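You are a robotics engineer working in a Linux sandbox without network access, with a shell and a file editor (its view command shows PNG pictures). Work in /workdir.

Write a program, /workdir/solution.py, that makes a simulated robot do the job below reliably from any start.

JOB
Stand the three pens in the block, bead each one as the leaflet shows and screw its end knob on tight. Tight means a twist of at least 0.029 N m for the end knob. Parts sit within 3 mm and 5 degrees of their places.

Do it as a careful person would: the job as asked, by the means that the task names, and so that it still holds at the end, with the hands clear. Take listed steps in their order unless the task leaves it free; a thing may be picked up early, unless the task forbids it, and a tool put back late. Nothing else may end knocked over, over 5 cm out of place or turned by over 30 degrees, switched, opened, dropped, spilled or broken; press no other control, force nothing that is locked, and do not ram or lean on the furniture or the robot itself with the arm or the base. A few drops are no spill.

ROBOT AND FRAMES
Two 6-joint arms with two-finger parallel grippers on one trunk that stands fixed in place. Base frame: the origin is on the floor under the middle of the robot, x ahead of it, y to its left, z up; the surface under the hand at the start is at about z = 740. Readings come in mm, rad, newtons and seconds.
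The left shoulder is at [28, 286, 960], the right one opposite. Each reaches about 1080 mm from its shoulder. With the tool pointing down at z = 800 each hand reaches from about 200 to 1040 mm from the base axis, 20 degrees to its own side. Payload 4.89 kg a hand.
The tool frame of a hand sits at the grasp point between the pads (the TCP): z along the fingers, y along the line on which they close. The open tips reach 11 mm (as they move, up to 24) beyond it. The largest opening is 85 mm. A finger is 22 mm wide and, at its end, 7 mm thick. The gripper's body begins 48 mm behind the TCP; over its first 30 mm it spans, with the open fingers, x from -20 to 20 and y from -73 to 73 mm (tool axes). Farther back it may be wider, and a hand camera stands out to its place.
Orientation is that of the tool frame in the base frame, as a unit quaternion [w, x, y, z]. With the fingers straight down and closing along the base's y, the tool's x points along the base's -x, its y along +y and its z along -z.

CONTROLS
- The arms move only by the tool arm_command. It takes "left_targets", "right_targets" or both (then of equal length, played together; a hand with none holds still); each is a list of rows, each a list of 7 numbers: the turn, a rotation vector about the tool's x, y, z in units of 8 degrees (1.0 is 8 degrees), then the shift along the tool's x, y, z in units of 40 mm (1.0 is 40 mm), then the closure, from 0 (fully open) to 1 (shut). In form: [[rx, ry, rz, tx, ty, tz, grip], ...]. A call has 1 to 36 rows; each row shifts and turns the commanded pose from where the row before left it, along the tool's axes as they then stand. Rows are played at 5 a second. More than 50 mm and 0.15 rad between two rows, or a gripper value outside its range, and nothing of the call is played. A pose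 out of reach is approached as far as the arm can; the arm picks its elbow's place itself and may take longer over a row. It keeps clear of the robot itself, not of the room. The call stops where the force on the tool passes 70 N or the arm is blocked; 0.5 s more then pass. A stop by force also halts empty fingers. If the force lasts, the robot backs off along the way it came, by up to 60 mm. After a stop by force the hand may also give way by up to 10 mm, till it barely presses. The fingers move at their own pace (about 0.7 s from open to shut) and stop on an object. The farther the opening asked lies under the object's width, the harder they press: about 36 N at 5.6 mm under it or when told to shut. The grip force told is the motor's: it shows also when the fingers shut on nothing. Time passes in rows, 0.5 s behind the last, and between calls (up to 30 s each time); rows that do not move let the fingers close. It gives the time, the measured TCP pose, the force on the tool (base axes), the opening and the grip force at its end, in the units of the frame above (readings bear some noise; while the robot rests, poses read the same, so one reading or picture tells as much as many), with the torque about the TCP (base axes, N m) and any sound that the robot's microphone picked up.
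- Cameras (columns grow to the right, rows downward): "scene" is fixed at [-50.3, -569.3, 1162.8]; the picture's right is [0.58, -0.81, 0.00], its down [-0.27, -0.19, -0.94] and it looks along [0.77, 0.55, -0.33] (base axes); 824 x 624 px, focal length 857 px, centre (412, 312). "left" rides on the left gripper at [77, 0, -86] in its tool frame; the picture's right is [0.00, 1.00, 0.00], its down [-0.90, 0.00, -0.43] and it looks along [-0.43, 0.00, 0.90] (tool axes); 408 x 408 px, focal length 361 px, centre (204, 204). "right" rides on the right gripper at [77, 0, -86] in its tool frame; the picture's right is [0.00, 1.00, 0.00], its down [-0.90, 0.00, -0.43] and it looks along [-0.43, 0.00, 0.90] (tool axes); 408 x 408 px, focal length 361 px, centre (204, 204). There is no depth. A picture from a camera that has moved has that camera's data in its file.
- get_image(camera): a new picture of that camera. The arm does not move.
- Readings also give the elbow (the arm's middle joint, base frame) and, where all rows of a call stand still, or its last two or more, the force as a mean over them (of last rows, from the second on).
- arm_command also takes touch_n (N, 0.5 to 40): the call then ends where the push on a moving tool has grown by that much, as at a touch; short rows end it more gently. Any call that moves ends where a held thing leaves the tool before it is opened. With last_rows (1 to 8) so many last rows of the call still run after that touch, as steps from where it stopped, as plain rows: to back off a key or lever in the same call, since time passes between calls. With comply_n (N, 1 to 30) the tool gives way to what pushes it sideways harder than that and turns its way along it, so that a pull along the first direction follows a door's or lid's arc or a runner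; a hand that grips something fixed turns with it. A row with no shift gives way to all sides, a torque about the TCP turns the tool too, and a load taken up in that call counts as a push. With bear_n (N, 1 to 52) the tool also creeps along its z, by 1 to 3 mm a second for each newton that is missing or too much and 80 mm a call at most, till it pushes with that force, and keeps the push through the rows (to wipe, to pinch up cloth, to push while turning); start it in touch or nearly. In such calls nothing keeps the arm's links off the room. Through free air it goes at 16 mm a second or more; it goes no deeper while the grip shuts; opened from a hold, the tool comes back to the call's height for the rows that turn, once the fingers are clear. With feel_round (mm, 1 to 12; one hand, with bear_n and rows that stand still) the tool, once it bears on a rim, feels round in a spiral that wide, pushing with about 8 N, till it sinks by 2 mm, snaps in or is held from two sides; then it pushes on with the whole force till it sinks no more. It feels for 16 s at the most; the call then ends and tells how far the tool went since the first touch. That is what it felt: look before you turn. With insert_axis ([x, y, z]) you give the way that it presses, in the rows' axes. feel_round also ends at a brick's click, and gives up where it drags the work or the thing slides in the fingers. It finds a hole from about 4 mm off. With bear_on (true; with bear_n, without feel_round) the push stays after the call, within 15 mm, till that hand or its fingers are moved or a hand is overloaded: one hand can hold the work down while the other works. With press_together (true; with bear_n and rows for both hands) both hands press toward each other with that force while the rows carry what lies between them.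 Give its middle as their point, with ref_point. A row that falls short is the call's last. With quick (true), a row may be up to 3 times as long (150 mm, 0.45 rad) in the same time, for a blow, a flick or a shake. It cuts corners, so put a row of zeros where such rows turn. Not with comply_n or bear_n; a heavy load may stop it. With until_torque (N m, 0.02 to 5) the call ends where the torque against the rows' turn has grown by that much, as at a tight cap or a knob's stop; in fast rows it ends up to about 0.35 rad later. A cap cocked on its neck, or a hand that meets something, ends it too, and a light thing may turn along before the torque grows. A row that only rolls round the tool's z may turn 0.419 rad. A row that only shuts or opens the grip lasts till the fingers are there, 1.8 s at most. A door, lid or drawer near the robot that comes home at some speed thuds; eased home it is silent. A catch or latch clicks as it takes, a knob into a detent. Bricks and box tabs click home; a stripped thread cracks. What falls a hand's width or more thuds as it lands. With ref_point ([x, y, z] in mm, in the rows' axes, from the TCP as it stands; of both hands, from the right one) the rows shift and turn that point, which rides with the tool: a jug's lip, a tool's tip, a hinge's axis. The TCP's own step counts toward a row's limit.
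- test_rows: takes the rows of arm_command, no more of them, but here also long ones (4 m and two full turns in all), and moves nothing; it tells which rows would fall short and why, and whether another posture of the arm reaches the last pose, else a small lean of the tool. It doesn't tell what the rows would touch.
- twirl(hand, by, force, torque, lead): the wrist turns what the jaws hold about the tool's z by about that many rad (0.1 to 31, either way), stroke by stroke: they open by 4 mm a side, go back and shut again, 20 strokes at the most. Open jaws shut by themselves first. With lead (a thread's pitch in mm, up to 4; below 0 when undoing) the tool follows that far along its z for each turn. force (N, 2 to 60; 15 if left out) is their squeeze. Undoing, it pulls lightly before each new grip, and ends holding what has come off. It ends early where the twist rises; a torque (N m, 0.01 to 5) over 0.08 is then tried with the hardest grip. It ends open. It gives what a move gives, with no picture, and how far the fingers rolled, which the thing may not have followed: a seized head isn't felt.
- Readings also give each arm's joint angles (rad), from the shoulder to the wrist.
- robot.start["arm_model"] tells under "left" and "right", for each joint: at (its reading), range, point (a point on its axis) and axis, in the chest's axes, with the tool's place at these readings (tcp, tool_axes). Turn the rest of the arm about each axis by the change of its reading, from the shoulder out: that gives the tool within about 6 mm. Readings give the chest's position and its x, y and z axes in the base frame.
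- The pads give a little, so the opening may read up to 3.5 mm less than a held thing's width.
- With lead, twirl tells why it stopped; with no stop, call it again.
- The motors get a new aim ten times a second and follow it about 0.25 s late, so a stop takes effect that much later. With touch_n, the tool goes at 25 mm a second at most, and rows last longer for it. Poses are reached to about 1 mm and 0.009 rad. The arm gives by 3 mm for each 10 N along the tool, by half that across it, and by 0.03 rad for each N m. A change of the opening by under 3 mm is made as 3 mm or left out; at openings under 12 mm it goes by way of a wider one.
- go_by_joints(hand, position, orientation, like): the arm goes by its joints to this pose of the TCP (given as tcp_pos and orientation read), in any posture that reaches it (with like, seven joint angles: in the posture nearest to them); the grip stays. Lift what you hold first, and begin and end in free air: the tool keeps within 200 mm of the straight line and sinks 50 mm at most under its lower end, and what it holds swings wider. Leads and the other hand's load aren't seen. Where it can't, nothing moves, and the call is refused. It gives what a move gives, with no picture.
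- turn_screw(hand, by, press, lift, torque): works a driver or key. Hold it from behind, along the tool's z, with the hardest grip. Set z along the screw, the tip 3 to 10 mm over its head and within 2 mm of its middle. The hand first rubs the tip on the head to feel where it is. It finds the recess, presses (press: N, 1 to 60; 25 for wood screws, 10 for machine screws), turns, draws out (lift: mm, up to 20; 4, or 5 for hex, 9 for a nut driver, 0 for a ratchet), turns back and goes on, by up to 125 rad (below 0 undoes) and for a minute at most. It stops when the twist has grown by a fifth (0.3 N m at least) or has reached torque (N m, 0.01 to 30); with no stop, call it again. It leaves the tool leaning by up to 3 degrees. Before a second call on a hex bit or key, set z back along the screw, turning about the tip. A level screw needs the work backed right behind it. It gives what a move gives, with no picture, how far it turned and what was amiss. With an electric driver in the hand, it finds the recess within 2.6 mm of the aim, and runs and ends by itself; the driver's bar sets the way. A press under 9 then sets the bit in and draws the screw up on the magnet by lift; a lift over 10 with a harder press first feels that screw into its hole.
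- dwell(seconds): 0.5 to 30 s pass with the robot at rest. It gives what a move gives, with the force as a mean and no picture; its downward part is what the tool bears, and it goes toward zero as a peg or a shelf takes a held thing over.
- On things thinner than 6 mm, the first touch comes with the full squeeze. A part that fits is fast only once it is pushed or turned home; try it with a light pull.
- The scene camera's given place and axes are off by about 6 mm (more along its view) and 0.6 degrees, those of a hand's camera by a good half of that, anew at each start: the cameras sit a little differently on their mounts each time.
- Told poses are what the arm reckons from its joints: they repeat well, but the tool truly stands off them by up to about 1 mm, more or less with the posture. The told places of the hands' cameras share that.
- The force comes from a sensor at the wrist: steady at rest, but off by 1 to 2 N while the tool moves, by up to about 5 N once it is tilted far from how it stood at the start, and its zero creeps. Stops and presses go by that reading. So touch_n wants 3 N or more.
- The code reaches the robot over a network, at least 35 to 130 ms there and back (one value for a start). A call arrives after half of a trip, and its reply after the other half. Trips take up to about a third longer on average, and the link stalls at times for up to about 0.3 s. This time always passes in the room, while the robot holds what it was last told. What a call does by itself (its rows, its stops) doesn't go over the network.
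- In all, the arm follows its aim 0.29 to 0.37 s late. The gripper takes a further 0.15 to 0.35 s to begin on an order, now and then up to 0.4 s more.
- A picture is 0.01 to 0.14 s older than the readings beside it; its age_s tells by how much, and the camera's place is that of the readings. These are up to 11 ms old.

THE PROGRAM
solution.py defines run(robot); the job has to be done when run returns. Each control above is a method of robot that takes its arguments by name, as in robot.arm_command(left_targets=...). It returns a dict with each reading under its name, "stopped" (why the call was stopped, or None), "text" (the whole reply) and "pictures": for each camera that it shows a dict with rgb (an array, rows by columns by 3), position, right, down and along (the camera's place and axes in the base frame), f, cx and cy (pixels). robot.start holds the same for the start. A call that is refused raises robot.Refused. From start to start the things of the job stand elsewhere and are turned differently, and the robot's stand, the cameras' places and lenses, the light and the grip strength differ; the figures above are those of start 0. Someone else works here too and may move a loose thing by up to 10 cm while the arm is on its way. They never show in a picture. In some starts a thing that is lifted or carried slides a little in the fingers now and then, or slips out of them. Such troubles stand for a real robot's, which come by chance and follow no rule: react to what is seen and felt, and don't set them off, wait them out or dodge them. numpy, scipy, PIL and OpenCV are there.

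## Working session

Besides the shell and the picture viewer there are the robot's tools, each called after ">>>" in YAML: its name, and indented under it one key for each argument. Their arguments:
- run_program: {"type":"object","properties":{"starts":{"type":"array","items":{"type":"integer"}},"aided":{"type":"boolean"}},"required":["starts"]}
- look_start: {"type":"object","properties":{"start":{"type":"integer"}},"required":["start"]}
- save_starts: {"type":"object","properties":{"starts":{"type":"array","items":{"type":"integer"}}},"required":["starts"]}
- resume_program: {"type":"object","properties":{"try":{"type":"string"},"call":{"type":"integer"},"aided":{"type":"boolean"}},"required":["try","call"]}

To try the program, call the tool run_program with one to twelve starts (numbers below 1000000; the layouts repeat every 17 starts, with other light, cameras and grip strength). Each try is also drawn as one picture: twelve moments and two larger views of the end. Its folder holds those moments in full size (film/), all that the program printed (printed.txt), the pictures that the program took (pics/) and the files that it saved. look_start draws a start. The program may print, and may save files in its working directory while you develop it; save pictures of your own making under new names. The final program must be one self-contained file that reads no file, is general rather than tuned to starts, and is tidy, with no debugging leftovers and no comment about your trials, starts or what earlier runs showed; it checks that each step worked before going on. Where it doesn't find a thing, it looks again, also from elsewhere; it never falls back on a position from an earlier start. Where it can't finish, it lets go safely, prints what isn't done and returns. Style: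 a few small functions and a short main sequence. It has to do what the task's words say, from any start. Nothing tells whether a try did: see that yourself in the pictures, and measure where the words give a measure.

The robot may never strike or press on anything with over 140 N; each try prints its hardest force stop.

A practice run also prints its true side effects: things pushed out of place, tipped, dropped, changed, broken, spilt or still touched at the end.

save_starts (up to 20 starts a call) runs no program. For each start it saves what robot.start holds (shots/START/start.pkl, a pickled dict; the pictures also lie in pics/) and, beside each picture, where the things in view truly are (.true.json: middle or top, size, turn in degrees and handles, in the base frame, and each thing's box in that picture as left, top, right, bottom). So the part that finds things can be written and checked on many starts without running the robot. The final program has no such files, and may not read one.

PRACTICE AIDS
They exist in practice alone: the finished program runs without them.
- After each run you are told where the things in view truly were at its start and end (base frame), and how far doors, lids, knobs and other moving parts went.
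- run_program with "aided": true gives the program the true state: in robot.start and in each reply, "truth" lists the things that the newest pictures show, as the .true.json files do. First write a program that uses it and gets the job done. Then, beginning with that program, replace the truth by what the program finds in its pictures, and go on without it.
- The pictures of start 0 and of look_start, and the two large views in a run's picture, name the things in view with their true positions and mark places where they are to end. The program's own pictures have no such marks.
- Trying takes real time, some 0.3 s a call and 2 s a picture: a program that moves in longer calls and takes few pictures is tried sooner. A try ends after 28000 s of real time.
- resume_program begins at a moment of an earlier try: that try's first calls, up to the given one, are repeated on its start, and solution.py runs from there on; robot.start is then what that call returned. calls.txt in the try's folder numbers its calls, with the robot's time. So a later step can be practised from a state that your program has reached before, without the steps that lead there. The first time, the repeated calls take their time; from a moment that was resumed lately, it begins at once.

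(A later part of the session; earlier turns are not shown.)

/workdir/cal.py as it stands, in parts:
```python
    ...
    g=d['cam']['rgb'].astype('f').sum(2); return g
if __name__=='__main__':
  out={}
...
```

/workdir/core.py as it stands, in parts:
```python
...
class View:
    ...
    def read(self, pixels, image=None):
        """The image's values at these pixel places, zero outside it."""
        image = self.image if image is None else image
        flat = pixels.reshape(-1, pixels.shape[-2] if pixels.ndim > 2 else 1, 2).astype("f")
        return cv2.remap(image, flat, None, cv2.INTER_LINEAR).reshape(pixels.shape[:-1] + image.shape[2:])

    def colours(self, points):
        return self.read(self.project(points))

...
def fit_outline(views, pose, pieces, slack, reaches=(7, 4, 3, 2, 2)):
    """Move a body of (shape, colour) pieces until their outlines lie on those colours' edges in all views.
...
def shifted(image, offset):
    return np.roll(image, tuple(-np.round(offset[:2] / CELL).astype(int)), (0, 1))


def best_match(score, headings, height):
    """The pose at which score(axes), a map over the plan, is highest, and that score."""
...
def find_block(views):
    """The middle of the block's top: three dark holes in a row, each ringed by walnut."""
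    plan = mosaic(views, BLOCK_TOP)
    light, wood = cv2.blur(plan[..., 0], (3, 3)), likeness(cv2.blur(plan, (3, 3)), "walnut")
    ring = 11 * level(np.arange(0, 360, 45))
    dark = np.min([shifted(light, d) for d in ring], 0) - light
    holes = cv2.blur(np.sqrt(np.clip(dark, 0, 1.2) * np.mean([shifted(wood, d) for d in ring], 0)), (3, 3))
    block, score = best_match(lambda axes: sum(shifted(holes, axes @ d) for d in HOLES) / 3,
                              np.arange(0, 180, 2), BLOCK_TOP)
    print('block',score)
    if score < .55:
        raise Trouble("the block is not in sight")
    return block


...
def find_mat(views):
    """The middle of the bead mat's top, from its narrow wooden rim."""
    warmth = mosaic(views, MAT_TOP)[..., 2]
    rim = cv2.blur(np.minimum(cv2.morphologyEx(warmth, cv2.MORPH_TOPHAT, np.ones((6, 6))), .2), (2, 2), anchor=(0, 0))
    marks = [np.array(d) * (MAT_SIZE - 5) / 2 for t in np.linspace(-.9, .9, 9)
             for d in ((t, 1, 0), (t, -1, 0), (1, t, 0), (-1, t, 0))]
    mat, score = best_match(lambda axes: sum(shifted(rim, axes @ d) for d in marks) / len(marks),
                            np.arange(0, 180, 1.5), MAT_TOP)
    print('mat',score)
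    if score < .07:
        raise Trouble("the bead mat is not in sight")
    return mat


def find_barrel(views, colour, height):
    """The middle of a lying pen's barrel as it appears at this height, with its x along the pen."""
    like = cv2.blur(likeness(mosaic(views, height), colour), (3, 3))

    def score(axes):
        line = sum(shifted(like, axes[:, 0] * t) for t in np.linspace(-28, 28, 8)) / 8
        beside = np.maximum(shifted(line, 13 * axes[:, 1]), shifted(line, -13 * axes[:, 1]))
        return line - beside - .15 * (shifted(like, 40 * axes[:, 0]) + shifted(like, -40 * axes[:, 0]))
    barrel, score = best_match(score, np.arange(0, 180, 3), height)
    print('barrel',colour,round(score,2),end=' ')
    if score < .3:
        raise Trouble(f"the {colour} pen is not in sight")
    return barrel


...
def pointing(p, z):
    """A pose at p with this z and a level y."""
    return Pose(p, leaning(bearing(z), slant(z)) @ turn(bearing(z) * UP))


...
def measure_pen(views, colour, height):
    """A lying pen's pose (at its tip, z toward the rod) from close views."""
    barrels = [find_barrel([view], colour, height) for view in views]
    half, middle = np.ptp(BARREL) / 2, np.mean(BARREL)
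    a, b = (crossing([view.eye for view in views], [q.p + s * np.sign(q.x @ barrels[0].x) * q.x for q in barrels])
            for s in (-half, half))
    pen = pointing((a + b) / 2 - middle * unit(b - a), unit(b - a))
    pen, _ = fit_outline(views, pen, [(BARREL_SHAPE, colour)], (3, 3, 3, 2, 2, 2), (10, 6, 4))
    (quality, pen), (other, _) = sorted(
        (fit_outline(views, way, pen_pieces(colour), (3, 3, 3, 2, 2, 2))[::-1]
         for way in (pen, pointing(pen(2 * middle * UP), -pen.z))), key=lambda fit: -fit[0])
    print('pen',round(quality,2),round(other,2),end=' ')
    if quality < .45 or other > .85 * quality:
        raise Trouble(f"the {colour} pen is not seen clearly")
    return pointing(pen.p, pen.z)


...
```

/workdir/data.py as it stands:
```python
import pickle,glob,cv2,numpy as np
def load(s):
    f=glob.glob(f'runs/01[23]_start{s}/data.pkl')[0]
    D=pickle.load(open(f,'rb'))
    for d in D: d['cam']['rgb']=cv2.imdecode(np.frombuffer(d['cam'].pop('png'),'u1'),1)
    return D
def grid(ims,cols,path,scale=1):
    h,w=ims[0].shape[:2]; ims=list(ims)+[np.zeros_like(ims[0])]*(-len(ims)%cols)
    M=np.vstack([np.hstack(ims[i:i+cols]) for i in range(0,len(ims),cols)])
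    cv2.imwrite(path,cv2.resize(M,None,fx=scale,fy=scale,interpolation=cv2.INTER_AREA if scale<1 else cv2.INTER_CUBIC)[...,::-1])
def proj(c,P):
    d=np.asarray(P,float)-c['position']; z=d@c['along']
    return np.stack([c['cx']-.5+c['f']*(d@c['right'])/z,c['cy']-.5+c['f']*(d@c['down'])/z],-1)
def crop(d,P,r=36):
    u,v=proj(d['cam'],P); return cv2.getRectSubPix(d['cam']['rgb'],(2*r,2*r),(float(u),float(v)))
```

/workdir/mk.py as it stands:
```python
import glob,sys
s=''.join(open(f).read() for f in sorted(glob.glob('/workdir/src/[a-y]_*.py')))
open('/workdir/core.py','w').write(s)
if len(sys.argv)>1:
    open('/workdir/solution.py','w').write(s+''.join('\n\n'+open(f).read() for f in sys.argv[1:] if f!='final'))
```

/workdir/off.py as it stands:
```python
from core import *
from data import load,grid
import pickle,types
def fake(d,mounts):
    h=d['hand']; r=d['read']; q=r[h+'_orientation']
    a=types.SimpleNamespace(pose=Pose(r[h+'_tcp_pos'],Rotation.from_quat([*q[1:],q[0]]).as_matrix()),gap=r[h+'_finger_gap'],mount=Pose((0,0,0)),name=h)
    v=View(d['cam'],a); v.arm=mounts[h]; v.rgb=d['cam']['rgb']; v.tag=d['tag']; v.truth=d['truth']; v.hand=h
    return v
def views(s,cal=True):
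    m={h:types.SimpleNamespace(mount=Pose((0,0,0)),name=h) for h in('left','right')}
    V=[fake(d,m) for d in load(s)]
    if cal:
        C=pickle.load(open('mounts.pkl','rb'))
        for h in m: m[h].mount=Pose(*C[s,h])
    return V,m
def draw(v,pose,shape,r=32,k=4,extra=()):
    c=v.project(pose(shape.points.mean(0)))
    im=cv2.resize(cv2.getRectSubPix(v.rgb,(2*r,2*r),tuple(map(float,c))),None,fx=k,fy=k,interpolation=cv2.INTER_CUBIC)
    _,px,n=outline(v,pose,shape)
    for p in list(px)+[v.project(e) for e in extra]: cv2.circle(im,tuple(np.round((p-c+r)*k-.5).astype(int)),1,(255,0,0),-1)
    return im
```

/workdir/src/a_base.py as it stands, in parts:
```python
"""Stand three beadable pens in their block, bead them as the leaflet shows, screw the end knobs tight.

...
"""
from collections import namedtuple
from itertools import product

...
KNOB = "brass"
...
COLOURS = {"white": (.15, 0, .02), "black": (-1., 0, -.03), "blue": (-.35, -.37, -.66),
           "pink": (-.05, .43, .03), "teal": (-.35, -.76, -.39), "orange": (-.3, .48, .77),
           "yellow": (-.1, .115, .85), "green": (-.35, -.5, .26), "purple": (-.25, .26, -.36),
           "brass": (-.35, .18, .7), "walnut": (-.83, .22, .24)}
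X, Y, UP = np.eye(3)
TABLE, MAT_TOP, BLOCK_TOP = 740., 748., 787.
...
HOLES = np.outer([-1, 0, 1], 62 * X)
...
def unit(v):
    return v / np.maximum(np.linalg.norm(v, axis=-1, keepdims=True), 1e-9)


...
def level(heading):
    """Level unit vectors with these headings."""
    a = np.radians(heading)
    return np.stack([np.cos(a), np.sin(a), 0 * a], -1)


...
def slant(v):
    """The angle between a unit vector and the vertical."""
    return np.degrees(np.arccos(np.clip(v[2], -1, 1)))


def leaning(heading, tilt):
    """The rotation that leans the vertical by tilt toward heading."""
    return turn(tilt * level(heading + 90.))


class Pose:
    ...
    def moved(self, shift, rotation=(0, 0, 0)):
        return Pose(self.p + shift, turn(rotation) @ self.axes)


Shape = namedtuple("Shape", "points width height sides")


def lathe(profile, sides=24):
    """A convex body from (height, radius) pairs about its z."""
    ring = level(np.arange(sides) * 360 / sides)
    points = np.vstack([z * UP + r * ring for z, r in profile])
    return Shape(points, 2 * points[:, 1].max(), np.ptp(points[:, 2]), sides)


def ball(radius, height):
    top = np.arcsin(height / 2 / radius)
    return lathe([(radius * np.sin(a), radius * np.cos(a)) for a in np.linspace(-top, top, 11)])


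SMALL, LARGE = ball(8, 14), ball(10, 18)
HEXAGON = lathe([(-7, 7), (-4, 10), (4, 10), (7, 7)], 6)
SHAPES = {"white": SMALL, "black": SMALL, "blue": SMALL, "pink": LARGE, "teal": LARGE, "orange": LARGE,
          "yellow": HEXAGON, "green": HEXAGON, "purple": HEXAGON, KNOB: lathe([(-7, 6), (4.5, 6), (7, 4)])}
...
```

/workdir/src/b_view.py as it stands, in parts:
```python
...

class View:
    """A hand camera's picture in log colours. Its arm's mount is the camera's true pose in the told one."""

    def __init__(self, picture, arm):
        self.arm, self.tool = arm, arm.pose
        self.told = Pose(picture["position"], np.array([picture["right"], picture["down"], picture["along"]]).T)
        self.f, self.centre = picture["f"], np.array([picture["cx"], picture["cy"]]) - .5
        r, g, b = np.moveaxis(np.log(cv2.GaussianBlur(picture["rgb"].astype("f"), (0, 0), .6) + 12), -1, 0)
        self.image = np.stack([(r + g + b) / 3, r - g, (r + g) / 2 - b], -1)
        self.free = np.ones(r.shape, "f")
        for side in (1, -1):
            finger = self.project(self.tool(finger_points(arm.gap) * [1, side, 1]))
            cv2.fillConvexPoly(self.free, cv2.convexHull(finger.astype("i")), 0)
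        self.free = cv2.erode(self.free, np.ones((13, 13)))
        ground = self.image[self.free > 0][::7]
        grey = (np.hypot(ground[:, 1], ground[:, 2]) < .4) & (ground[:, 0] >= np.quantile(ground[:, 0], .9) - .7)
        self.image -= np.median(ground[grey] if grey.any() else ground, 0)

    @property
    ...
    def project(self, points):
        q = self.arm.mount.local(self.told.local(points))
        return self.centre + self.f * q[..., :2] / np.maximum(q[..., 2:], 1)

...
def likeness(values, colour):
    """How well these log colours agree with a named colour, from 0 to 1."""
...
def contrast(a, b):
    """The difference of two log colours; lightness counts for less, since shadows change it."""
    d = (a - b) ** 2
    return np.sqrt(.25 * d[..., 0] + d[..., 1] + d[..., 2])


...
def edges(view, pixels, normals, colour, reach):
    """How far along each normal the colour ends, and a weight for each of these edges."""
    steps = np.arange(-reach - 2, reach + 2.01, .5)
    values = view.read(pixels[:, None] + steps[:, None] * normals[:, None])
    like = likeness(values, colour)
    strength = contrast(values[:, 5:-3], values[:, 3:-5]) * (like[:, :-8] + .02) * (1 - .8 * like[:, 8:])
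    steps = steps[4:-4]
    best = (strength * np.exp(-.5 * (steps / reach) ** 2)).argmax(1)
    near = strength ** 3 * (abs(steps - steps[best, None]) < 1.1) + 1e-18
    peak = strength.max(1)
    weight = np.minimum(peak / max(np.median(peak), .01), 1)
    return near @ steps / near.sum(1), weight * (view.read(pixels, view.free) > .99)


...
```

```bash
cd /workdir && python - <<'E'
p='src/c_find.py'; s=open(p).read()
s=s.replace("""    block, score = best_match(lambda axes: sum(shifted(holes, axes @ d) for d in HOLES) / 3,
                              np.arange(0, 180, 2), BLOCK_TOP)
    print('block',score)
    if score < .55:""","""    block, score = best_match(lambda axes: np.prod([shifted(holes, axes @ d) for d in HOLES], 0),
                              np.arange(0, 180, 2), BLOCK_TOP)
    if score < .2:""")
s=s.replace("    print('mat',score)\n","").replace("    print('barrel',colour,round(score,2),end=' ')\n","").replace("    print('pen',round(quality,2),round(other,2),end=' ')\n","")
s+='''

def bore_evidence(views, kind, centre, axes):
    """For each of these axes, how well dark mouths show where that would put the part's bore."""
    ring = level(np.arange(0, 360, 45))
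    across = unit(np.cross(axes, (.01, .02, 1)))
    rings = ring[:, :1] * across[:, None] + ring[:, 1:2] * np.cross(axes, across)[:, None]
    evidence = 0
    for view, end in product(views, (-1,) if kind == KNOB else (-1, 1)):
        mouths = centre + end * SHAPES[kind].height / 2 * axes
        facing = np.clip(end * axes @ unit(view.eye - centre) - .1, 0, .5) * 2
        inner, outer = (view.colours(mouths[:, None] + r * rings)[..., 0] for r in (1.1, 3.3))
        evidence += facing * (np.tanh((np.quantile(outer, .3, axis=1) - inner.mean(1)) / .5) - .2)
    return evidence / len(views)


def measure_part(views, kind, place):
    """The pose of a loose bead or knob near this place, its z along the bore, from close views."""
    shape = SHAPES[kind]
    blob = shape if shape in (SMALL, LARGE) else ball(shape.width / 2 + 1, shape.height)
    centre = fit_outline(views, Pose(place), [(blob, kind)], (3, 3, 3, 0, 0, 0), (10, 7, 4, 3))[0].p
    spiral = np.arange(3000)
    height = 1 - (spiral + .5) / 1500
    axes = level(spiral * 137.508) * np.sqrt(1 - height ** 2)[:, None] + np.outer(height, UP)
    bore = axes[bore_evidence(views, kind, centre, axes).argmax()]
    starts = [pointing(centre, bore)]
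    if blob is not shape:
        lying = product((90, 129) if kind == KNOB else (90,), range(0, 360 if kind == KNOB else 180, 30))
        starts += [pointing(centre, leaning(heading, tilt) @ UP) for tilt, heading in [(0, 0), *lying]]
    fits = []
    for start, roll in product(starts, (0, 15, 30, 45) if shape is HEXAGON else (0,)):
        slack = (1, 1, 1) + 3 * (0 if blob is shape else 4,)
        pose, quality = fit_outline(views, start.moved(0, roll * start.z), [(shape, kind)], slack, (3, 3, 2, 2))
        fits.append((quality + .4 * bore_evidence(views, kind, pose.p, pose.z[None])[0], quality, pose))
    _, quality, pose = max(fits, key=lambda fit: fit[0])
    measure_part.info=(quality,_,sorted([f[0] for f in fits if abs(f[2].z@pose.z)<.9 or (kind==KNOB and f[2].z@pose.z<0)]+[0])[-1])
    if kind != KNOB and pose.z[2] < 0:
        pose = pose.moved(0, 180 * pose.x)
    return pose
'''
open(p,'w').write(s)
p='src/a_base.py'; s=open(p).read()
s=s.replace('''Shape = namedtuple("Shape", "points width height sides")


def lathe(profile, sides=24):
    """A convex body from (height, radius) pairs about its z."""
    ring = level(np.arange(sides) * 360 / sides)
    points = np.vstack([z * UP + r * ring for z, r in profile])
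    return Shape(points, 2 * points[:, 1].max(), np.ptp(points[:, 2]), sides)
''','''class Shape:
    """A convex body from (height, radius) pairs about its z. It is narrowest along its y."""

    def __init__(self, profile, sides=24):
        ring = level(np.arange(sides) * 360 / sides)
        self.points = np.vstack([z * UP + r * ring for z, r in profile])
        _, self.width, self.height = np.ptp(self.points, axis=0)
''').replace("lathe(","Shape(").replace("from collections import namedtuple\n","")
open(p,'w').write(s)
E
python mk.py && cat > b.py <<'E'
from off import *
import core,time,sys
from data import grid as G
GROUP={'small bead':['white','black','blue'],'large bead':['pink','teal','orange'],'hexagon bead':['yellow','green','purple'],'end knob':['brass']}
def kind_of(t,v):
    ks=GROUP[t['name']]; c=np.median(v.colours(np.array(t['centre'])+4*level(np.arange(0,360,30.))),0)
    return min(ks,key=lambda k:np.linalg.norm(c-COLOURS[k]))
if __name__=='__main__':
  ims=[]; Q=[]
  for s in map(int,sys.argv[1:]):
    V,m=views(s); P={}
    for v in V:
        if v.tag[0]=='part': P.setdefault(tuple(v.tag[1]['centre']),[]).append(v)
    for c,vs in P.items():
        t=vs[0].tag[1]; k=kind_of(t,vs[-1])
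        if len(vs)<2: continue
        p=measure_part(vs,k,np.array(c)+[1.5,-1,2]); e=p.p-c; tt=t['tilt'] if k==KNOB else min(t['tilt'],180-t['tilt'])
        Q.append((k,*measure_part.info,*e,slant(p.z)-tt))
        if np.abs(e).max()>2.5 or abs(slant(p.z)-tt)>5 or tt or measure_part.info[0]<.6:
            print(s,k,np.round(e,1),'T',tt,round(slant(p.z)),np.round(measure_part.info,2))
            for v in vs:
                im=draw(v,p,SHAPES[k],32,3,[p(SHAPES[k].height/2*UP),p(-SHAPES[k].height/2*UP)]); cv2.putText(im,f'{s} {k}',(2,12),0,.45,(255,255,0)); ims.append(im)
  G(ims,10,'v/a.png')
  for k in SHAPES:
    a=np.array([q[1:] for q in Q if q[0]==k]); print(k,'q',np.round(np.quantile(a[:,0],[0,.1,.5]),2),'margin',np.round(np.quantile(a[:,1]-a[:,2],[0,.1,.5]),2),'e',np.round(np.median(a[:,3:],0),1),np.round(a[:,3:].std(0),1))
E
time python b.py $(seq 0 16)
```

```text
0 brass [ 0.3 -0.2 -1.8] T 0 12 [0.6  0.6  0.35]
0 brass [-0.6  0.4 -1.7] T 0 11 [0.6 0.6 0.4]
0 teal [-0.8  0.6 -0.4] T 0 3 [0.58 0.88 0.  ]
0 brass [-0.1 -0.3 -1.6] T 0 13 [0.6  0.6  0.37]
0 blue [-0.7 -0.2 -0.2] T 42 39 [0.66 0.95 0.  ]
1 brass [ 0.6  0.9 -1.7] T 0 12 [0.6  0.6  0.43]
1 white [-0.5  0.4 -0.3] T 60 57 [0.82 1.03 0.  ]
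1 brass [-0.   0.9 -1.5] T 0 10 [0.56 0.56 0.39]
1 black [-0.6  1.2  0. ] T 0 5 [0.77 1.06 0.  ]
1 teal [-0.9  0.4 -0.4] T 0 3 [0.6 0.9 0. ]
1 brass [-0.7  0.9 -0.9] T 0 13 [0.62 0.62 0.37]
1 blue [-0.4  0.9 -0.3] T 10 7 [0.72 1.02 0.  ]
1 pink [-0.9  1.2 -0.3] T 11 8 [0.91 1.2  0.  ]
2 brass [ 0.2  0.2 -1.9] T 0 13 [0.59 0.59 0.41]
2 brass [-0.1 -0.4 -1.7] T 0 10 [0.55 0.55 0.39]
2 brass [ 0.5 -0.1 -1.5] T 0 14 [0.62 0.62 0.43]
3 white [0.9 0.9 0.1] T 0 6 [0.6  0.89 0.  ]
3 purple [1.3 0.7 0.1] T 0 7 [0.67 0.94 0.43]
3 brass [ 1.6  1.7 -2.1] T 0 17 [0.51 0.51 0.38]
3 orange [ 1.4  0.1 -0.5] T 0 3 [0.45 0.75 0.  ]
3 black [1.1 0.8 0.1] T 0 6 [0.46 0.74 0.  ]
3 brass [ 1.7  1.7 -1.9] T 0 15 [0.4  0.4  0.38]
3 teal [ 0.7  1.  -0.9] T 0 3 [0.42 0.72 0.  ]
3 blue [1.  0.1 0.1] T 0 3 [0.49 0.78 0.  ]
3 brass [ 1.3  1.5 -2.3] T 0 16 [0.55 0.55 0.41]
3 pink [ 0.8  1.1 -0.1] T 0 3 [0.51 0.79 0.  ]
3 green [0.7 0.7 0.4] T 9 13 [0.6  0.89 0.46]
3 yellow [1.1 0.3 0.3] T 90 86 [0.72 0.73 0.34]
4 pink [ 2.8 -1.1  1.2] T 0 64 [0. 0. 0.]
4 brass [ 1.  -0.7 -0.4] T 0 9 [0.52 0.52 0.34]
4 white [-0.2 -1.   1. ] T 15 18 [0.93 1.24 0.  ]
4 brass [ 1.1 -0.7 -0.4] T 0 9 [0.55 0.55 0.35]
4 brass [ 1.2 -1.  -0.6] T 0 12 [0.57 0.57 0.36]
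4 yellow [-0.1 -1.5  1.4] T 90 90 [0.84 0.84 0.38]
4 pink [ 0.5 -1.5  1.5] T 37 37 [0.88 1.14 0.  ]
5 brass [ 1.1  1.5 -2.8] T 0 11 [0.57 0.57 0.36]
5 teal [ 0.1  1.1 -1.3] T 0 3 [0.53 0.83 0.  ]
5 brass [ 0.4  0.8 -2.2] T 0 12 [0.61 0.61 0.36]
5 brass [ 0.9  0.8 -2.7] T 0 11 [0.58 0.58 0.37]
5 pink [ 0.2  1.  -0.8] T 13 13 [0.92 1.22 0.  ]
5 blue [-0.3  0.4 -1.7] T 0 3 [0.52 0.82 0.  ]
6 orange [-0.   0.7  1.3] T 0 3 [0.56 0.87 0.  ]
6 brass [0.5 0.5 0.1] T 0 11 [0.58 0.58 0.36]
6 brass [ 0.9  0.4 -0. ] T 0 10 [0.58 0.58 0.36]
6 teal [0.9 0.4 0.9] T 0 3 [0.55 0.85 0.  ]
6 brass [ 0.4  0.5 -0.1] T 0 11 [0.59 0.59 0.4 ]
6 yellow [-0.1  0.6  0.4] T 90 81 [0.74 0.71 0.37]
7 brass [ 0.5 -1.6 -0.4] T 0 12 [0.62 0.62 0.47]
7 white [-0.2 -0.9  1.3] T 0 6 [0.93 1.23 0.  ]
7 brass [ 0.2 -1.2 -0. ] T 0 10 [0.55 0.55 0.45]
7 teal [ 0.6 -1.6  1. ] T 0 3 [0.54 0.85 0.  ]
7 brass [-0.6 -0.8  1.6] T 90 94 [0.54 0.59 0.51]
8 white [ 0.4 -1.1  0.7] T 0 6 [0.95 1.26 0.  ]
8 brass [ 0.9 -1.2 -1. ] T 0 8 [0.48 0.48 0.4 ]
8 teal [ 0.7 -1.2 -0.1] T 0 3 [0.56 0.87 0.  ]
8 brass [ 0.8 -1.4 -0.7] T 0 12 [0.57 0.57 0.37]
8 brass [ 0.7 -1.4 -0.9] T 0 9 [0.55 0.55 0.43]
8 yellow [ 0.  -1.4  1.8] T 49 47 [0.86 1.02 0.55]
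8 green [ 0.1 -2.   1.3] T 90 90 [0.87 0.86 0.39]
9 brass [ 0.7 -1.4 -0.4] T 0 13 [0.61 0.61 0.36]
9 black [ 0.5 -0.9  0.4] T 0 3 [0.56 0.86 0.  ]
9 teal [ 0.3 -1.  -0.2] T 0 3 [0.52 0.82 0.  ]
9 brass [-0.1 -1.6 -0.8] T 0 10 [0.57 0.57 0.36]
9 brass [ 0.3 -0.6 -0.7] T 0 10 [0.51 0.51 0.42]
10 brass [ 0.6  1.3 -1.3] T 0 13 [0.64 0.64 0.4 ]
10 teal [ 0.2  1.2 -0.3] T 0 3 [0.58 0.88 0.  ]
10 brass [ 0.5  1.4 -1.5] T 0 12 [0.59 0.59 0.37]
10 brass [ 1.   0.9 -1.9] T 0 12 [0.58 0.58 0.44]
10 pink [0.2 1.  0.5] T 77 74 [0.66 0.71 0.  ]
11 brass [ 1.8  0.2 -1.1] T 0 13 [0.6  0.6  0.35]
11 orange [ 0.9 -0.6 -0.1] T 11 13 [0.6 0.9 0. ]
11 brass [ 1.4 -0.4 -1.1] T 0 11 [0.54 0.54 0.35]
11 brass [ 1.2 -1.2 -0.1] T 129 146 [0.7  0.73 0.7 ]
12 brass [-0.2  0.7 -1.4] T 0 13 [0.56 0.56 0.34]
12 brass [-1.3  0.6 -1.2] T 0 14 [0.59 0.59 0.35]
12 yellow [-1.1 -0.6  0.4] T 9 11 [0.89 1.18 0.54]
12 brass [-0.6  0.6 -1.2] T 0 15 [0.59 0.59 0.33]
13 brass [ 1.7  0.4 -0.4] T 0 13 [0.56 0.56 0.35]
13 green [1.8 0.2 1.2] T 90 90 [0.88 0.88 0.48]
13 teal [1.5 0.2 1. ] T 0 3 [0.5  0.78 0.  ]
13 brass [ 1.5  0.7 -0.2] T 0 14 [0.61 0.61 0.34]
13 brass [ 1.6  0.7 -0.3] T 0 11 [0.49 0.49 0.36]
13 blue [0.9 0.5 1.2] T 0 3 [0.53 0.82 0.  ]
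14 brass [-0.7  0.4 -1.2] T 0 13 [0.61 0.61 0.38]
14 teal [-1.2  0.3  0. ] T 0 3 [0.5  0.79 0.  ]
14 brass [-0.5  0.4 -1.3] T 0 13 [0.63 0.63 0.37]
14 brass [-0.2  0.2 -1.4] T 0 14 [0.62 0.62 0.35]
14 yellow [-1.3  0.9  0.4] T 90 90 [0.83 0.81 0.43]
15 orange [ 0.8  0.7 -0.2] T 0 3 [0.57 0.87 0.  ]
15 brass [ 0.9  0.6 -1.7] T 0 14 [0.54 0.54 0.38]
15 green [ 0.8 -0.4  0.2] T 90 89 [0.73 0.73 0.45]
15 teal [ 1.1  0.8 -0.2] T 0 3 [0.45 0.74 0.  ]
15 brass [ 1.3 -0.4 -1.2] T 0 13 [0.59 0.59 0.34]
15 brass [ 0.2  0.5 -1.2] T 0 14 [0.53 0.53 0.37]
16 orange [0.6 1.4 0.4] T 0 3 [0.55 0.85 0.  ]
16 brass [ 0.7  0.3 -0.8] T 0 14 [0.62 0.62 0.34]
16 brass [ 0.9  0.6 -1.1] T 0 13 [0.62 0.62 0.35]
16 teal [ 0.7  1.7 -0.5] T 0 3 [0.47 0.77 0.  ]
16 brass [ 1.6  0.8 -1.2] T 0 10 [0.52 0.52 0.37]
16 blue [0.1 1.1 0.8] T 0 3 [0.57 0.86 0.  ]
16 pink [0.1 1.1 1.3] T 77 76 [0.82 0.88 0.  ]
white q [0.6  0.79 0.92] margin [0.89 1.04 1.2 ] e [-0.   0.1  0.7  2.6] [0.6 0.8 0.7 2. ]
black q [0.46 0.59 0.68] margin [0.74 0.88 0.97] e [0.4 0.4 0.3 2.6] [0.7 0.8 0.7 1.1]
blue q [0.49 0.53 0.68] margin [0.78 0.82 0.98] e [0.1 0.1 0.5 2.6] [0.7 0.9 0.8 1.6]
pink q [0.   0.62 0.88] margin [0.   0.76 1.17] e [0.1 0.3 1.  2.6] [ 1.   1.   0.7 14.6]
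teal q [0.42 0.46 0.55] margin [0.72 0.75 0.85] e [ 0.6  0.3 -0.2  2.6] [0.8 1.  0.6 0.6]
orange q [0.45 0.56 0.67] margin [0.75 0.86 0.97] e [0.4 0.2 0.2 2.6] [0.7 0.9 0.7 0.1]
yellow q [0.72 0.78 0.87] margin [0.34 0.38 0.58] e [-0.1  0.3  0.7  1. ] [0.7 0.8 0.7 2.6]
green q [0.6  0.78 0.88] margin [0.28 0.42 0.66] e [0.  0.1 0.9 1.3] [0.9 1.  0.6 1.1]
purple q [0.67 0.84 0.88] margin [0.51 0.62 0.65] e [0.1 0.3 0.9 1.6] [0.8 0.9 0.8 1.4]
brass q [0.4  0.52 0.58] margin [0.02 0.1  0.2 ] e [ 0.6  0.4 -1.2 12.3] [0.7 0.9 0.8 2.3]
real	0m23.013s
user	0m22.921s
sys	0m0.232s
```

View /workdir/v/a.png

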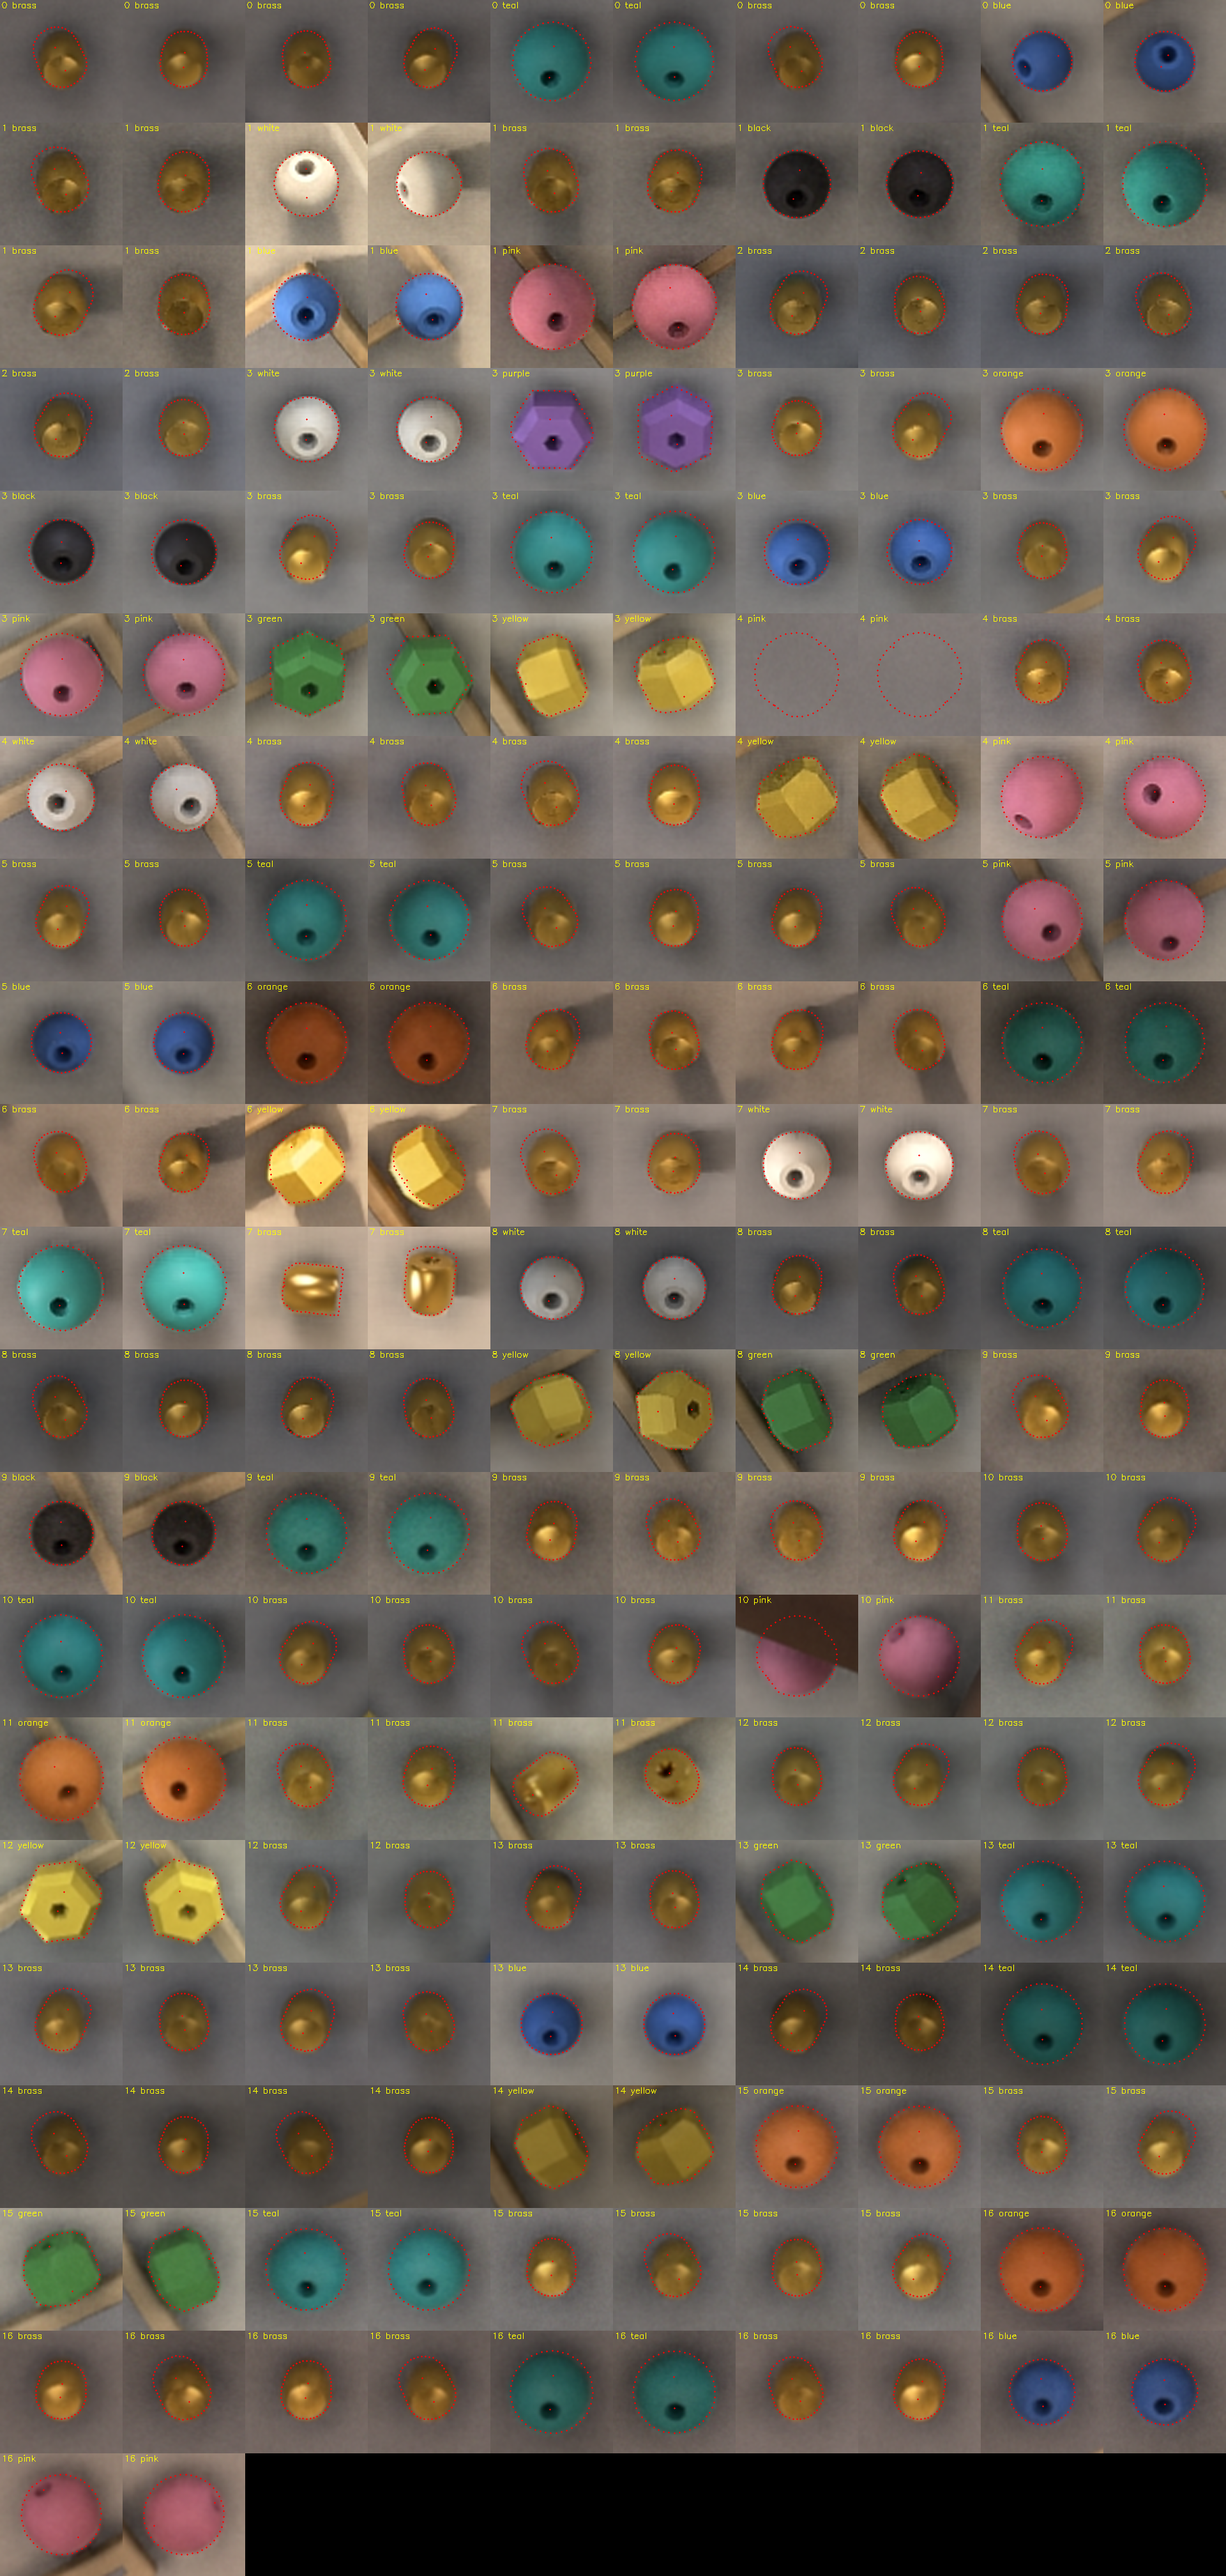

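```bash
cd /workdir && cat > c.py <<'E'
from b import *
from scipy.optimize import minimize
items={k:[] for k in SHAPES}
for s in (0,2,5,7,8,9,11,12,15):
    V,m=views(s); P={}
    for v in V:
        if v.tag[0]=='part': P.setdefault(tuple(v.tag[1]['centre']),[]).append(v)
    for c,vs in P.items():
        t=vs[0].tag[1]; k=kind_of(t,vs[-1])
        if len(vs)==2 and t['tilt']==0:
            p,q=fit_outline(vs,Pose(c),[(SHAPES[k] if SHAPES[k] is not HEXAGON else ball(9.5,14),k)],(2,2,2,0,0,0))
            if q>.2: items[k].append((vs,p))
    del V
def score(k,shape,n=99): return np.mean([fit_outline(vs,p,[(shape,k)],(1,1,1,0,0,0),(3,2))[1] for vs,p in items[k][:n]])
for k in('white','black','blue'): print(k,[(r,round(score(k,ball(r,14)),2)) for r in(7.5,7.6,7.7,7.8,7.9,8)])
for k in('pink','teal','orange'): print(k,[(r,round(score(k,ball(r,17.8)),2)) for r in(9.4,9.5,9.6,9.7,9.8,9.9,10)])
mk=lambda x:Shape([(-7,x[0]),(x[1],x[2]),(x[3],x[2]),(7,x[4])])
r=minimize(lambda x:-score(KNOB,mk(x),12),[5,-6,5.8,4,3.5],method='Nelder-Mead',options=dict(maxfev=200,initial_simplex=np.array([5,-6,5.8,4,3.5])+np.vstack([np.zeros(5),np.diag([-.7,.8,-.3,-.8,-.7])])))
print(r.x,r.fun)
ims=[draw(v,fit_outline(vs,p,[(mk(r.x),KNOB)],(1,1,1,0,0,0))[0],mk(r.x),22,7) for vs,p in items[KNOB][::5] for v in vs[:1]]
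V,m=views(7); ims+=[cv2.resize(cv2.getRectSubPix(v.rgb,(44,44),tuple(map(float,v.project(np.array(v.tag[1]['centre']))))),None,fx=7,fy=7,interpolation=cv2.INTER_CUBIC) for v in V if v.tag[0]=='part' and v.tag[1]['tilt']==90]
G(ims,4,'v/a.png')
E
time python c.py
```

```text
white [(7.5, np.float64(0.44)), (7.6, np.float64(0.49)), (7.7, np.float64(0.58)), (7.8, np.float64(0.7)), (7.9, np.float64(0.84)), (8, np.float64(0.92))]
black [(7.5, np.float64(0.68)), (7.6, np.float64(0.81)), (7.7, np.float64(0.89)), (7.8, np.float64(0.9)), (7.9, np.float64(0.83)), (8, np.float64(0.71))]
blue [(7.5, np.float64(0.67)), (7.6, np.float64(0.8)), (7.7, np.float64(0.9)), (7.8, np.float64(0.93)), (7.9, np.float64(0.88)), (8, np.float64(0.76))]
pink [(9.4, np.float64(0.4)), (9.5, np.float64(0.44)), (9.6, np.float64(0.51)), (9.7, np.float64(0.6)), (9.8, np.float64(0.71)), (9.9, np.float64(0.82)), (10, np.float64(0.89))]
teal [(9.4, np.float64(0.77)), (9.5, np.float64(0.87)), (9.6, np.float64(0.92)), (9.7, np.float64(0.89)), (9.8, np.float64(0.8)), (9.9, np.float64(0.67)), (10, np.float64(0.57))]
orange [(9.4, np.float64(0.67)), (9.5, np.float64(0.79)), (9.6, np.float64(0.91)), (9.7, np.float64(0.96)), (9.8, np.float64(0.92)), (9.9, np.float64(0.82)), (10, np.float64(0.69))]
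[ 4.10130788 -0.86894614  5.79459453  3.40028614  4.81843095] -0.9282432489555138
real	0m9.929s
user	0m9.502s
sys	0m0.592s
```

View /workdir/v/a.png

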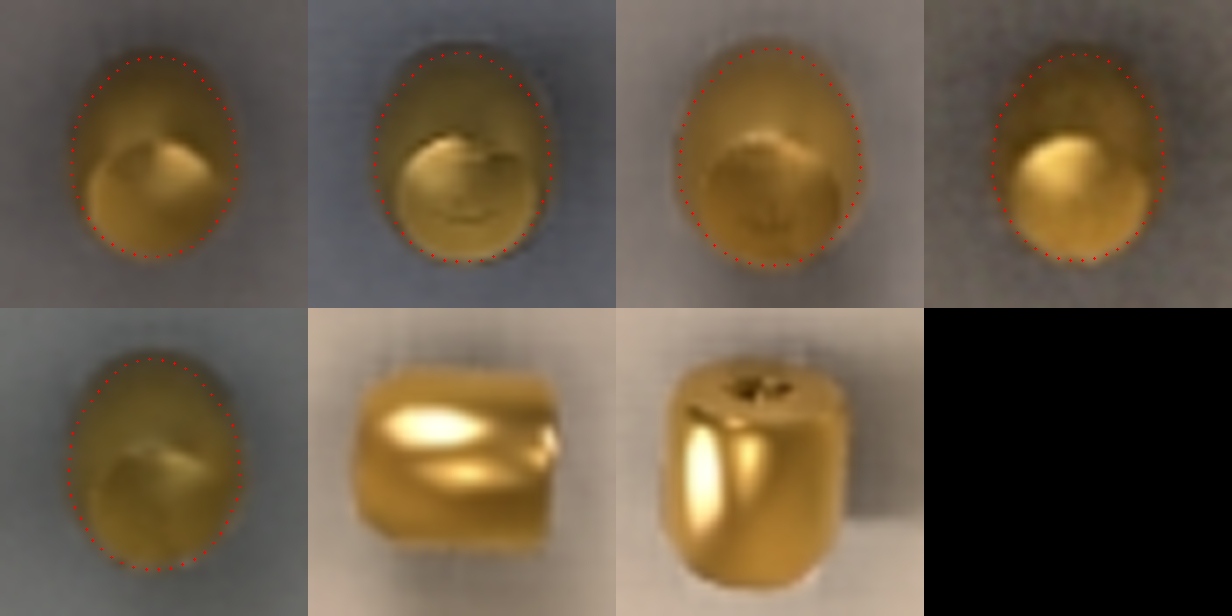

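```bash
cd /workdir && python - <<'E'
p='src/b_view.py'; s=open(p).read()
s=s.replace('''        r, g, b = np.moveaxis(np.log(cv2.GaussianBlur(picture["rgb"].astype("f"), (0, 0), .6) + 12), -1, 0)
        self.image = np.stack([(r + g + b) / 3, r - g, (r + g) / 2 - b], -1)
        self.free = np.ones(r.shape, "f")
''','''        rgb = cv2.GaussianBlur(picture["rgb"].astype("f"), (0, 0), .6) + 12
        self.free = np.ones(rgb.shape[:2], "f")
''')
s=s.replace('''        ground = self.image[self.free > 0][::7]
        grey = (np.hypot(ground[:, 1], ground[:, 2]) < .4) & (ground[:, 0] >= np.quantile(ground[:, 0], .9) - .7)
        self.image -= np.median(ground[grey] if grey.any() else ground, 0)
''','''        ground = rgb[self.free > 0][::7]
        light, a, b = opponent(np.log(ground)).T
        grey = (np.hypot(a, b) < .4) & (light >= np.quantile(light, .9) - .7)
        rgb /= np.median(ground[grey] if grey.any() else ground, 0)
        self.image, self.linear = opponent(np.log(rgb)), opponent(rgb)
''')
s=s.replace('''class View:''','''def opponent(rgb):
    r, g, b = np.moveaxis(rgb, -1, 0)
    return np.stack([(r + g + b) / 3, r - g, (r + g) / 2 - b], -1)


class View:''')
s=s.replace('''    values = view.read(pixels[:, None] + steps[:, None] * normals[:, None])
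    like = likeness(values, colour)
''','''    lines = pixels[:, None] + steps[:, None] * normals[:, None]
    like, values = likeness(view.read(lines), colour), view.read(lines, view.linear)
''').replace("(like[:, :-8] + .02) * (1 - .8 * like[:, 8:])","gate")
s=s.replace('''    strength = contrast(values[:, 5:-3], values[:, 3:-5]) * gate''','''    gate = np.minimum(2 * like[:, :-8] + .02, 1) * np.minimum(1.7 - 1.5 * like[:, 8:], 1)
    strength = contrast(values[:, 5:-3], values[:, 3:-5]) * gate''')
open(p,'w').write(s)
p='src/a_base.py'; s=open(p).read()
s=s.replace("Shape([(-7, 6), (4.5, 6), (7, 4)])","Shape([(-7, 5.3), (-6, 6), (3.5, 6), (5.7, 5.2), (7, 3.5)])")
open(p,'w').write(s)
E
python mk.py; sed -i 's/(7.5,7.6,7.7,7.8,7.9,8)/(7.7,7.8,7.9,8,8.1,8.2)/; s/(9.4,9.5,9.6,9.7,9.8,9.9,10)/(9.7,9.8,9.9,10,10.1,10.2)/; s/(r,round(score(k,ball(r,14)),2))/round(float(score(k,ball(r,14))),2)/; s/(r,round(score(k,ball(r,17.8)),2))/round(float(score(k,ball(r,17.8))),2)/' c.py; echo "print(score(KNOB,SHAPES[KNOB]))" >> c.py; python c.py
```

```text
white [0.63, 0.77, 0.89, 0.94, 0.89, 0.77]
black [0.83, 0.91, 0.9, 0.82, 0.69, 0.56]
blue [0.88, 0.94, 0.93, 0.85, 0.74, 0.61]
pink [0.76, 0.86, 0.91, 0.91, 0.83, 0.72]
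teal [0.93, 0.94, 0.88, 0.77, 0.65, 0.54]
orange [0.87, 0.95, 0.95, 0.88, 0.77, 0.64]
[ 4.64884178 -0.98653439  5.97827059  2.62733171  4.67620274] -0.9299038963423985
0.5647956801353855
```

View /workdir/v/a.png

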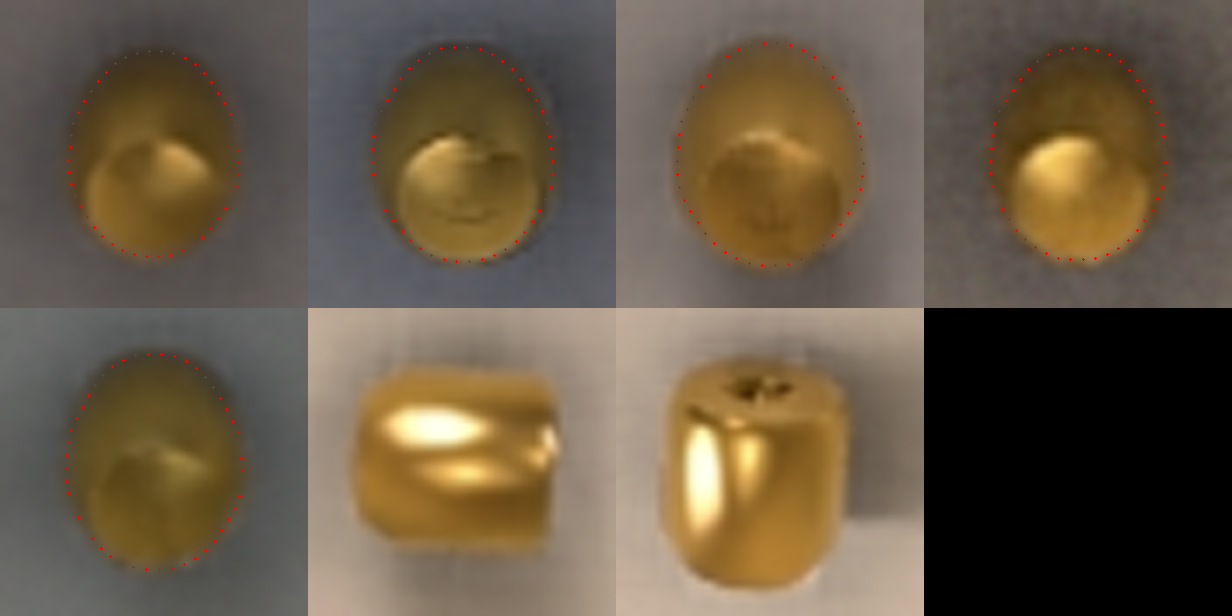

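```bash
cd /workdir && python - <<'E'
p='src/a_base.py'; s=open(p).read()
s=s.replace("Shape([(-7, 5.3), (-6, 6), (3.5, 6), (5.7, 5.2), (7, 3.5)])","Shape([(-7, 5), (-3, 5.8), (3, 5.9), (6.2, 4.8), (7, 3.5)])").replace("ball(8, 14), ball(10, 18)","ball(7.9, 14), ball(9.9, 18)")
open(p,'w').write(s)
p='src/c_find.py'; s=open(p).read()
s=s.replace("slack = (1, 1, 1) + 3 * (0 if blob is shape else 4,)","slack = (1, 1, 1) + 3 * (0 if blob is shape else 4 if shape is HEXAGON else .7,)")
s=s.replace("""    spiral = np.arange(3000)
    height = 1 - (spiral + .5) / 1500
""","""    spiral = np.arange(6000)
    height = 1 - spiral / 3000
""")
open(p,'w').write(s)
E
python mk.py; sed -i 's/ or tt or measure_part.info\[0\]<.6/ or (tt and k==KNOB) or measure_part.info[0]<.55/' b.py; python b.py $(seq 0 16)
```

```text
/workdir/core.py:92: RuntimeWarning: invalid value encountered in arcsin
  top = np.arcsin(height / 2 / radius)
/workdir/core.py:189: RuntimeWarning: invalid value encountered in cast
  k, share = place.astype(int), place[:, None] % 1
Traceback (most recent call last):
  File "/workdir/b.py", line 17, in <module>
    p=measure_part(vs,k,np.array(c)+[1.5,-1,2]); e=p.p-c; tt=t['tilt'] if k==KNOB else min(t['tilt'],180-t['tilt'])
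  File "/workdir/core.py", line 430, in measure_part
    centre = fit_outline(views, Pose(place), [(blob, kind)], (3, 3, 3, 0, 0, 0), (10, 7, 4, 3))[0].p
             ~~~~~~~~~~~^^^^^^^^^^^^^^^^^^^^^^^^^^^^^^^^^^^^^^^^^^^^^^^^^^^^^^^^^^^^^^^^^^^^^^^
  File "/workdir/core.py", line 219, in fit_outline
    points, pixels, normals = outline(view, pose, shape)
                              ~~~~~~~^^^^^^^^^^^^^^^^^^^
  File "/workdir/core.py", line 190, in outline
    points = (1 - share) * shape.points[start[k]] + share * shape.points[end[k]]
                                        ~~~~~^^^
IndexError: index -9223372036854775808 is out of bounds for axis 0 with size 1
```

```bash
cd /workdir && sed -i 's/ball(shape.width \/ 2 + 1, shape.height)/ball(shape.width \/ 2 + 1, 13)/' src/c_find.py && python mk.py && python b.py $(seq 0 16)
```

```text
1 orange [-0.2  0.3  0.3] T 0 5 [0.92 1.21 0.  ]
1 black [-0.7  1.1  0.3] T 0 5 [0.91 1.21 0.  ]
2 white [-0.8 -0.5  0.6] T 0 5 [0.92 1.22 0.  ]
3 white [0.8 0.9 0.1] T 0 5 [0.63 0.92 0.  ]
3 purple [ 1.3  0.7 -0.2] T 0 6 [0.68 0.96 0.53]
3 black [1.  0.9 0.3] T 0 7 [0.49 0.77 0.  ]
3 brass [ 1.1  1.1 -0.4] T 0 1 [0.54 0.54 0.5 ]
3 pink [0.7 1.2 0. ] T 0 4 [0.53 0.81 0.  ]
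4 pink [ 0.9 -1.1  0.8] T 0 65 [0.16 0.16 0.  ]
6 pink [-0.1  0.8  1.7] T 0 5 [0.93 1.21 0.  ]
7 white [-0.3 -0.9  1.3] T 0 5 [0.89 1.19 0.  ]
7 brass [-0.3 -1.1  1.9] T 90 90 [0.66 0.69 0.6 ]
8 white [ 0.3 -1.1  0.8] T 0 5 [0.92 1.22 0.  ]
11 brass [ 1.  -1.3  1. ] T 129 129 [0.77 0.83 0.57]
white q [0.63 0.81 0.89] margin [0.92 1.07 1.18] e [-0.1  0.2  0.8  3.9] [0.6 0.8 0.6 1.6]
black q [0.49 0.82 0.91] margin [0.77 1.11 1.21] e [0.2 0.5 0.7 3. ] [0.7 0.8 0.7 1.6]
blue q [0.55 0.86 0.91] margin [0.84 1.16 1.21] e [-0.   0.1  0.8  3.9] [0.7 0.9 0.8 1.6]
pink q [0.16 0.66 0.92] margin [0.16 0.8  1.2 ] e [0.1 0.3 0.8 3.4] [ 0.7  1.   0.7 14.5]
teal q [0.59 0.78 0.87] margin [0.88 1.07 1.17] e [0.3 0.2 0.6 3.9] [0.8 1.  0.6 0.9]
orange q [0.63 0.92 0.96] margin [0.93 1.22 1.26] e [0.3 0.1 0.6 3. ] [0.7 0.8 0.7 1.2]
yellow q [0.77 0.82 0.92] margin [0.39 0.44 0.65] e [-0.2  0.2  1.   0.7] [0.7 0.8 0.7 1.7]
green q [0.64 0.85 0.9 ] margin [0.35 0.46 0.65] e [0.1 0.2 0.9 1.2] [0.9 1.  0.6 1.2]
purple q [0.68 0.84 0.91] margin [0.43 0.59 0.65] e [0.2 0.3 0.5 1. ] [0.8 0.9 0.8 1.4]
brass q [0.54 0.77 0.91] margin [0.04 0.32 0.45] e [ 0.1  0.  -0.   0.7] [0.7 0.8 0.7 0.3]
```

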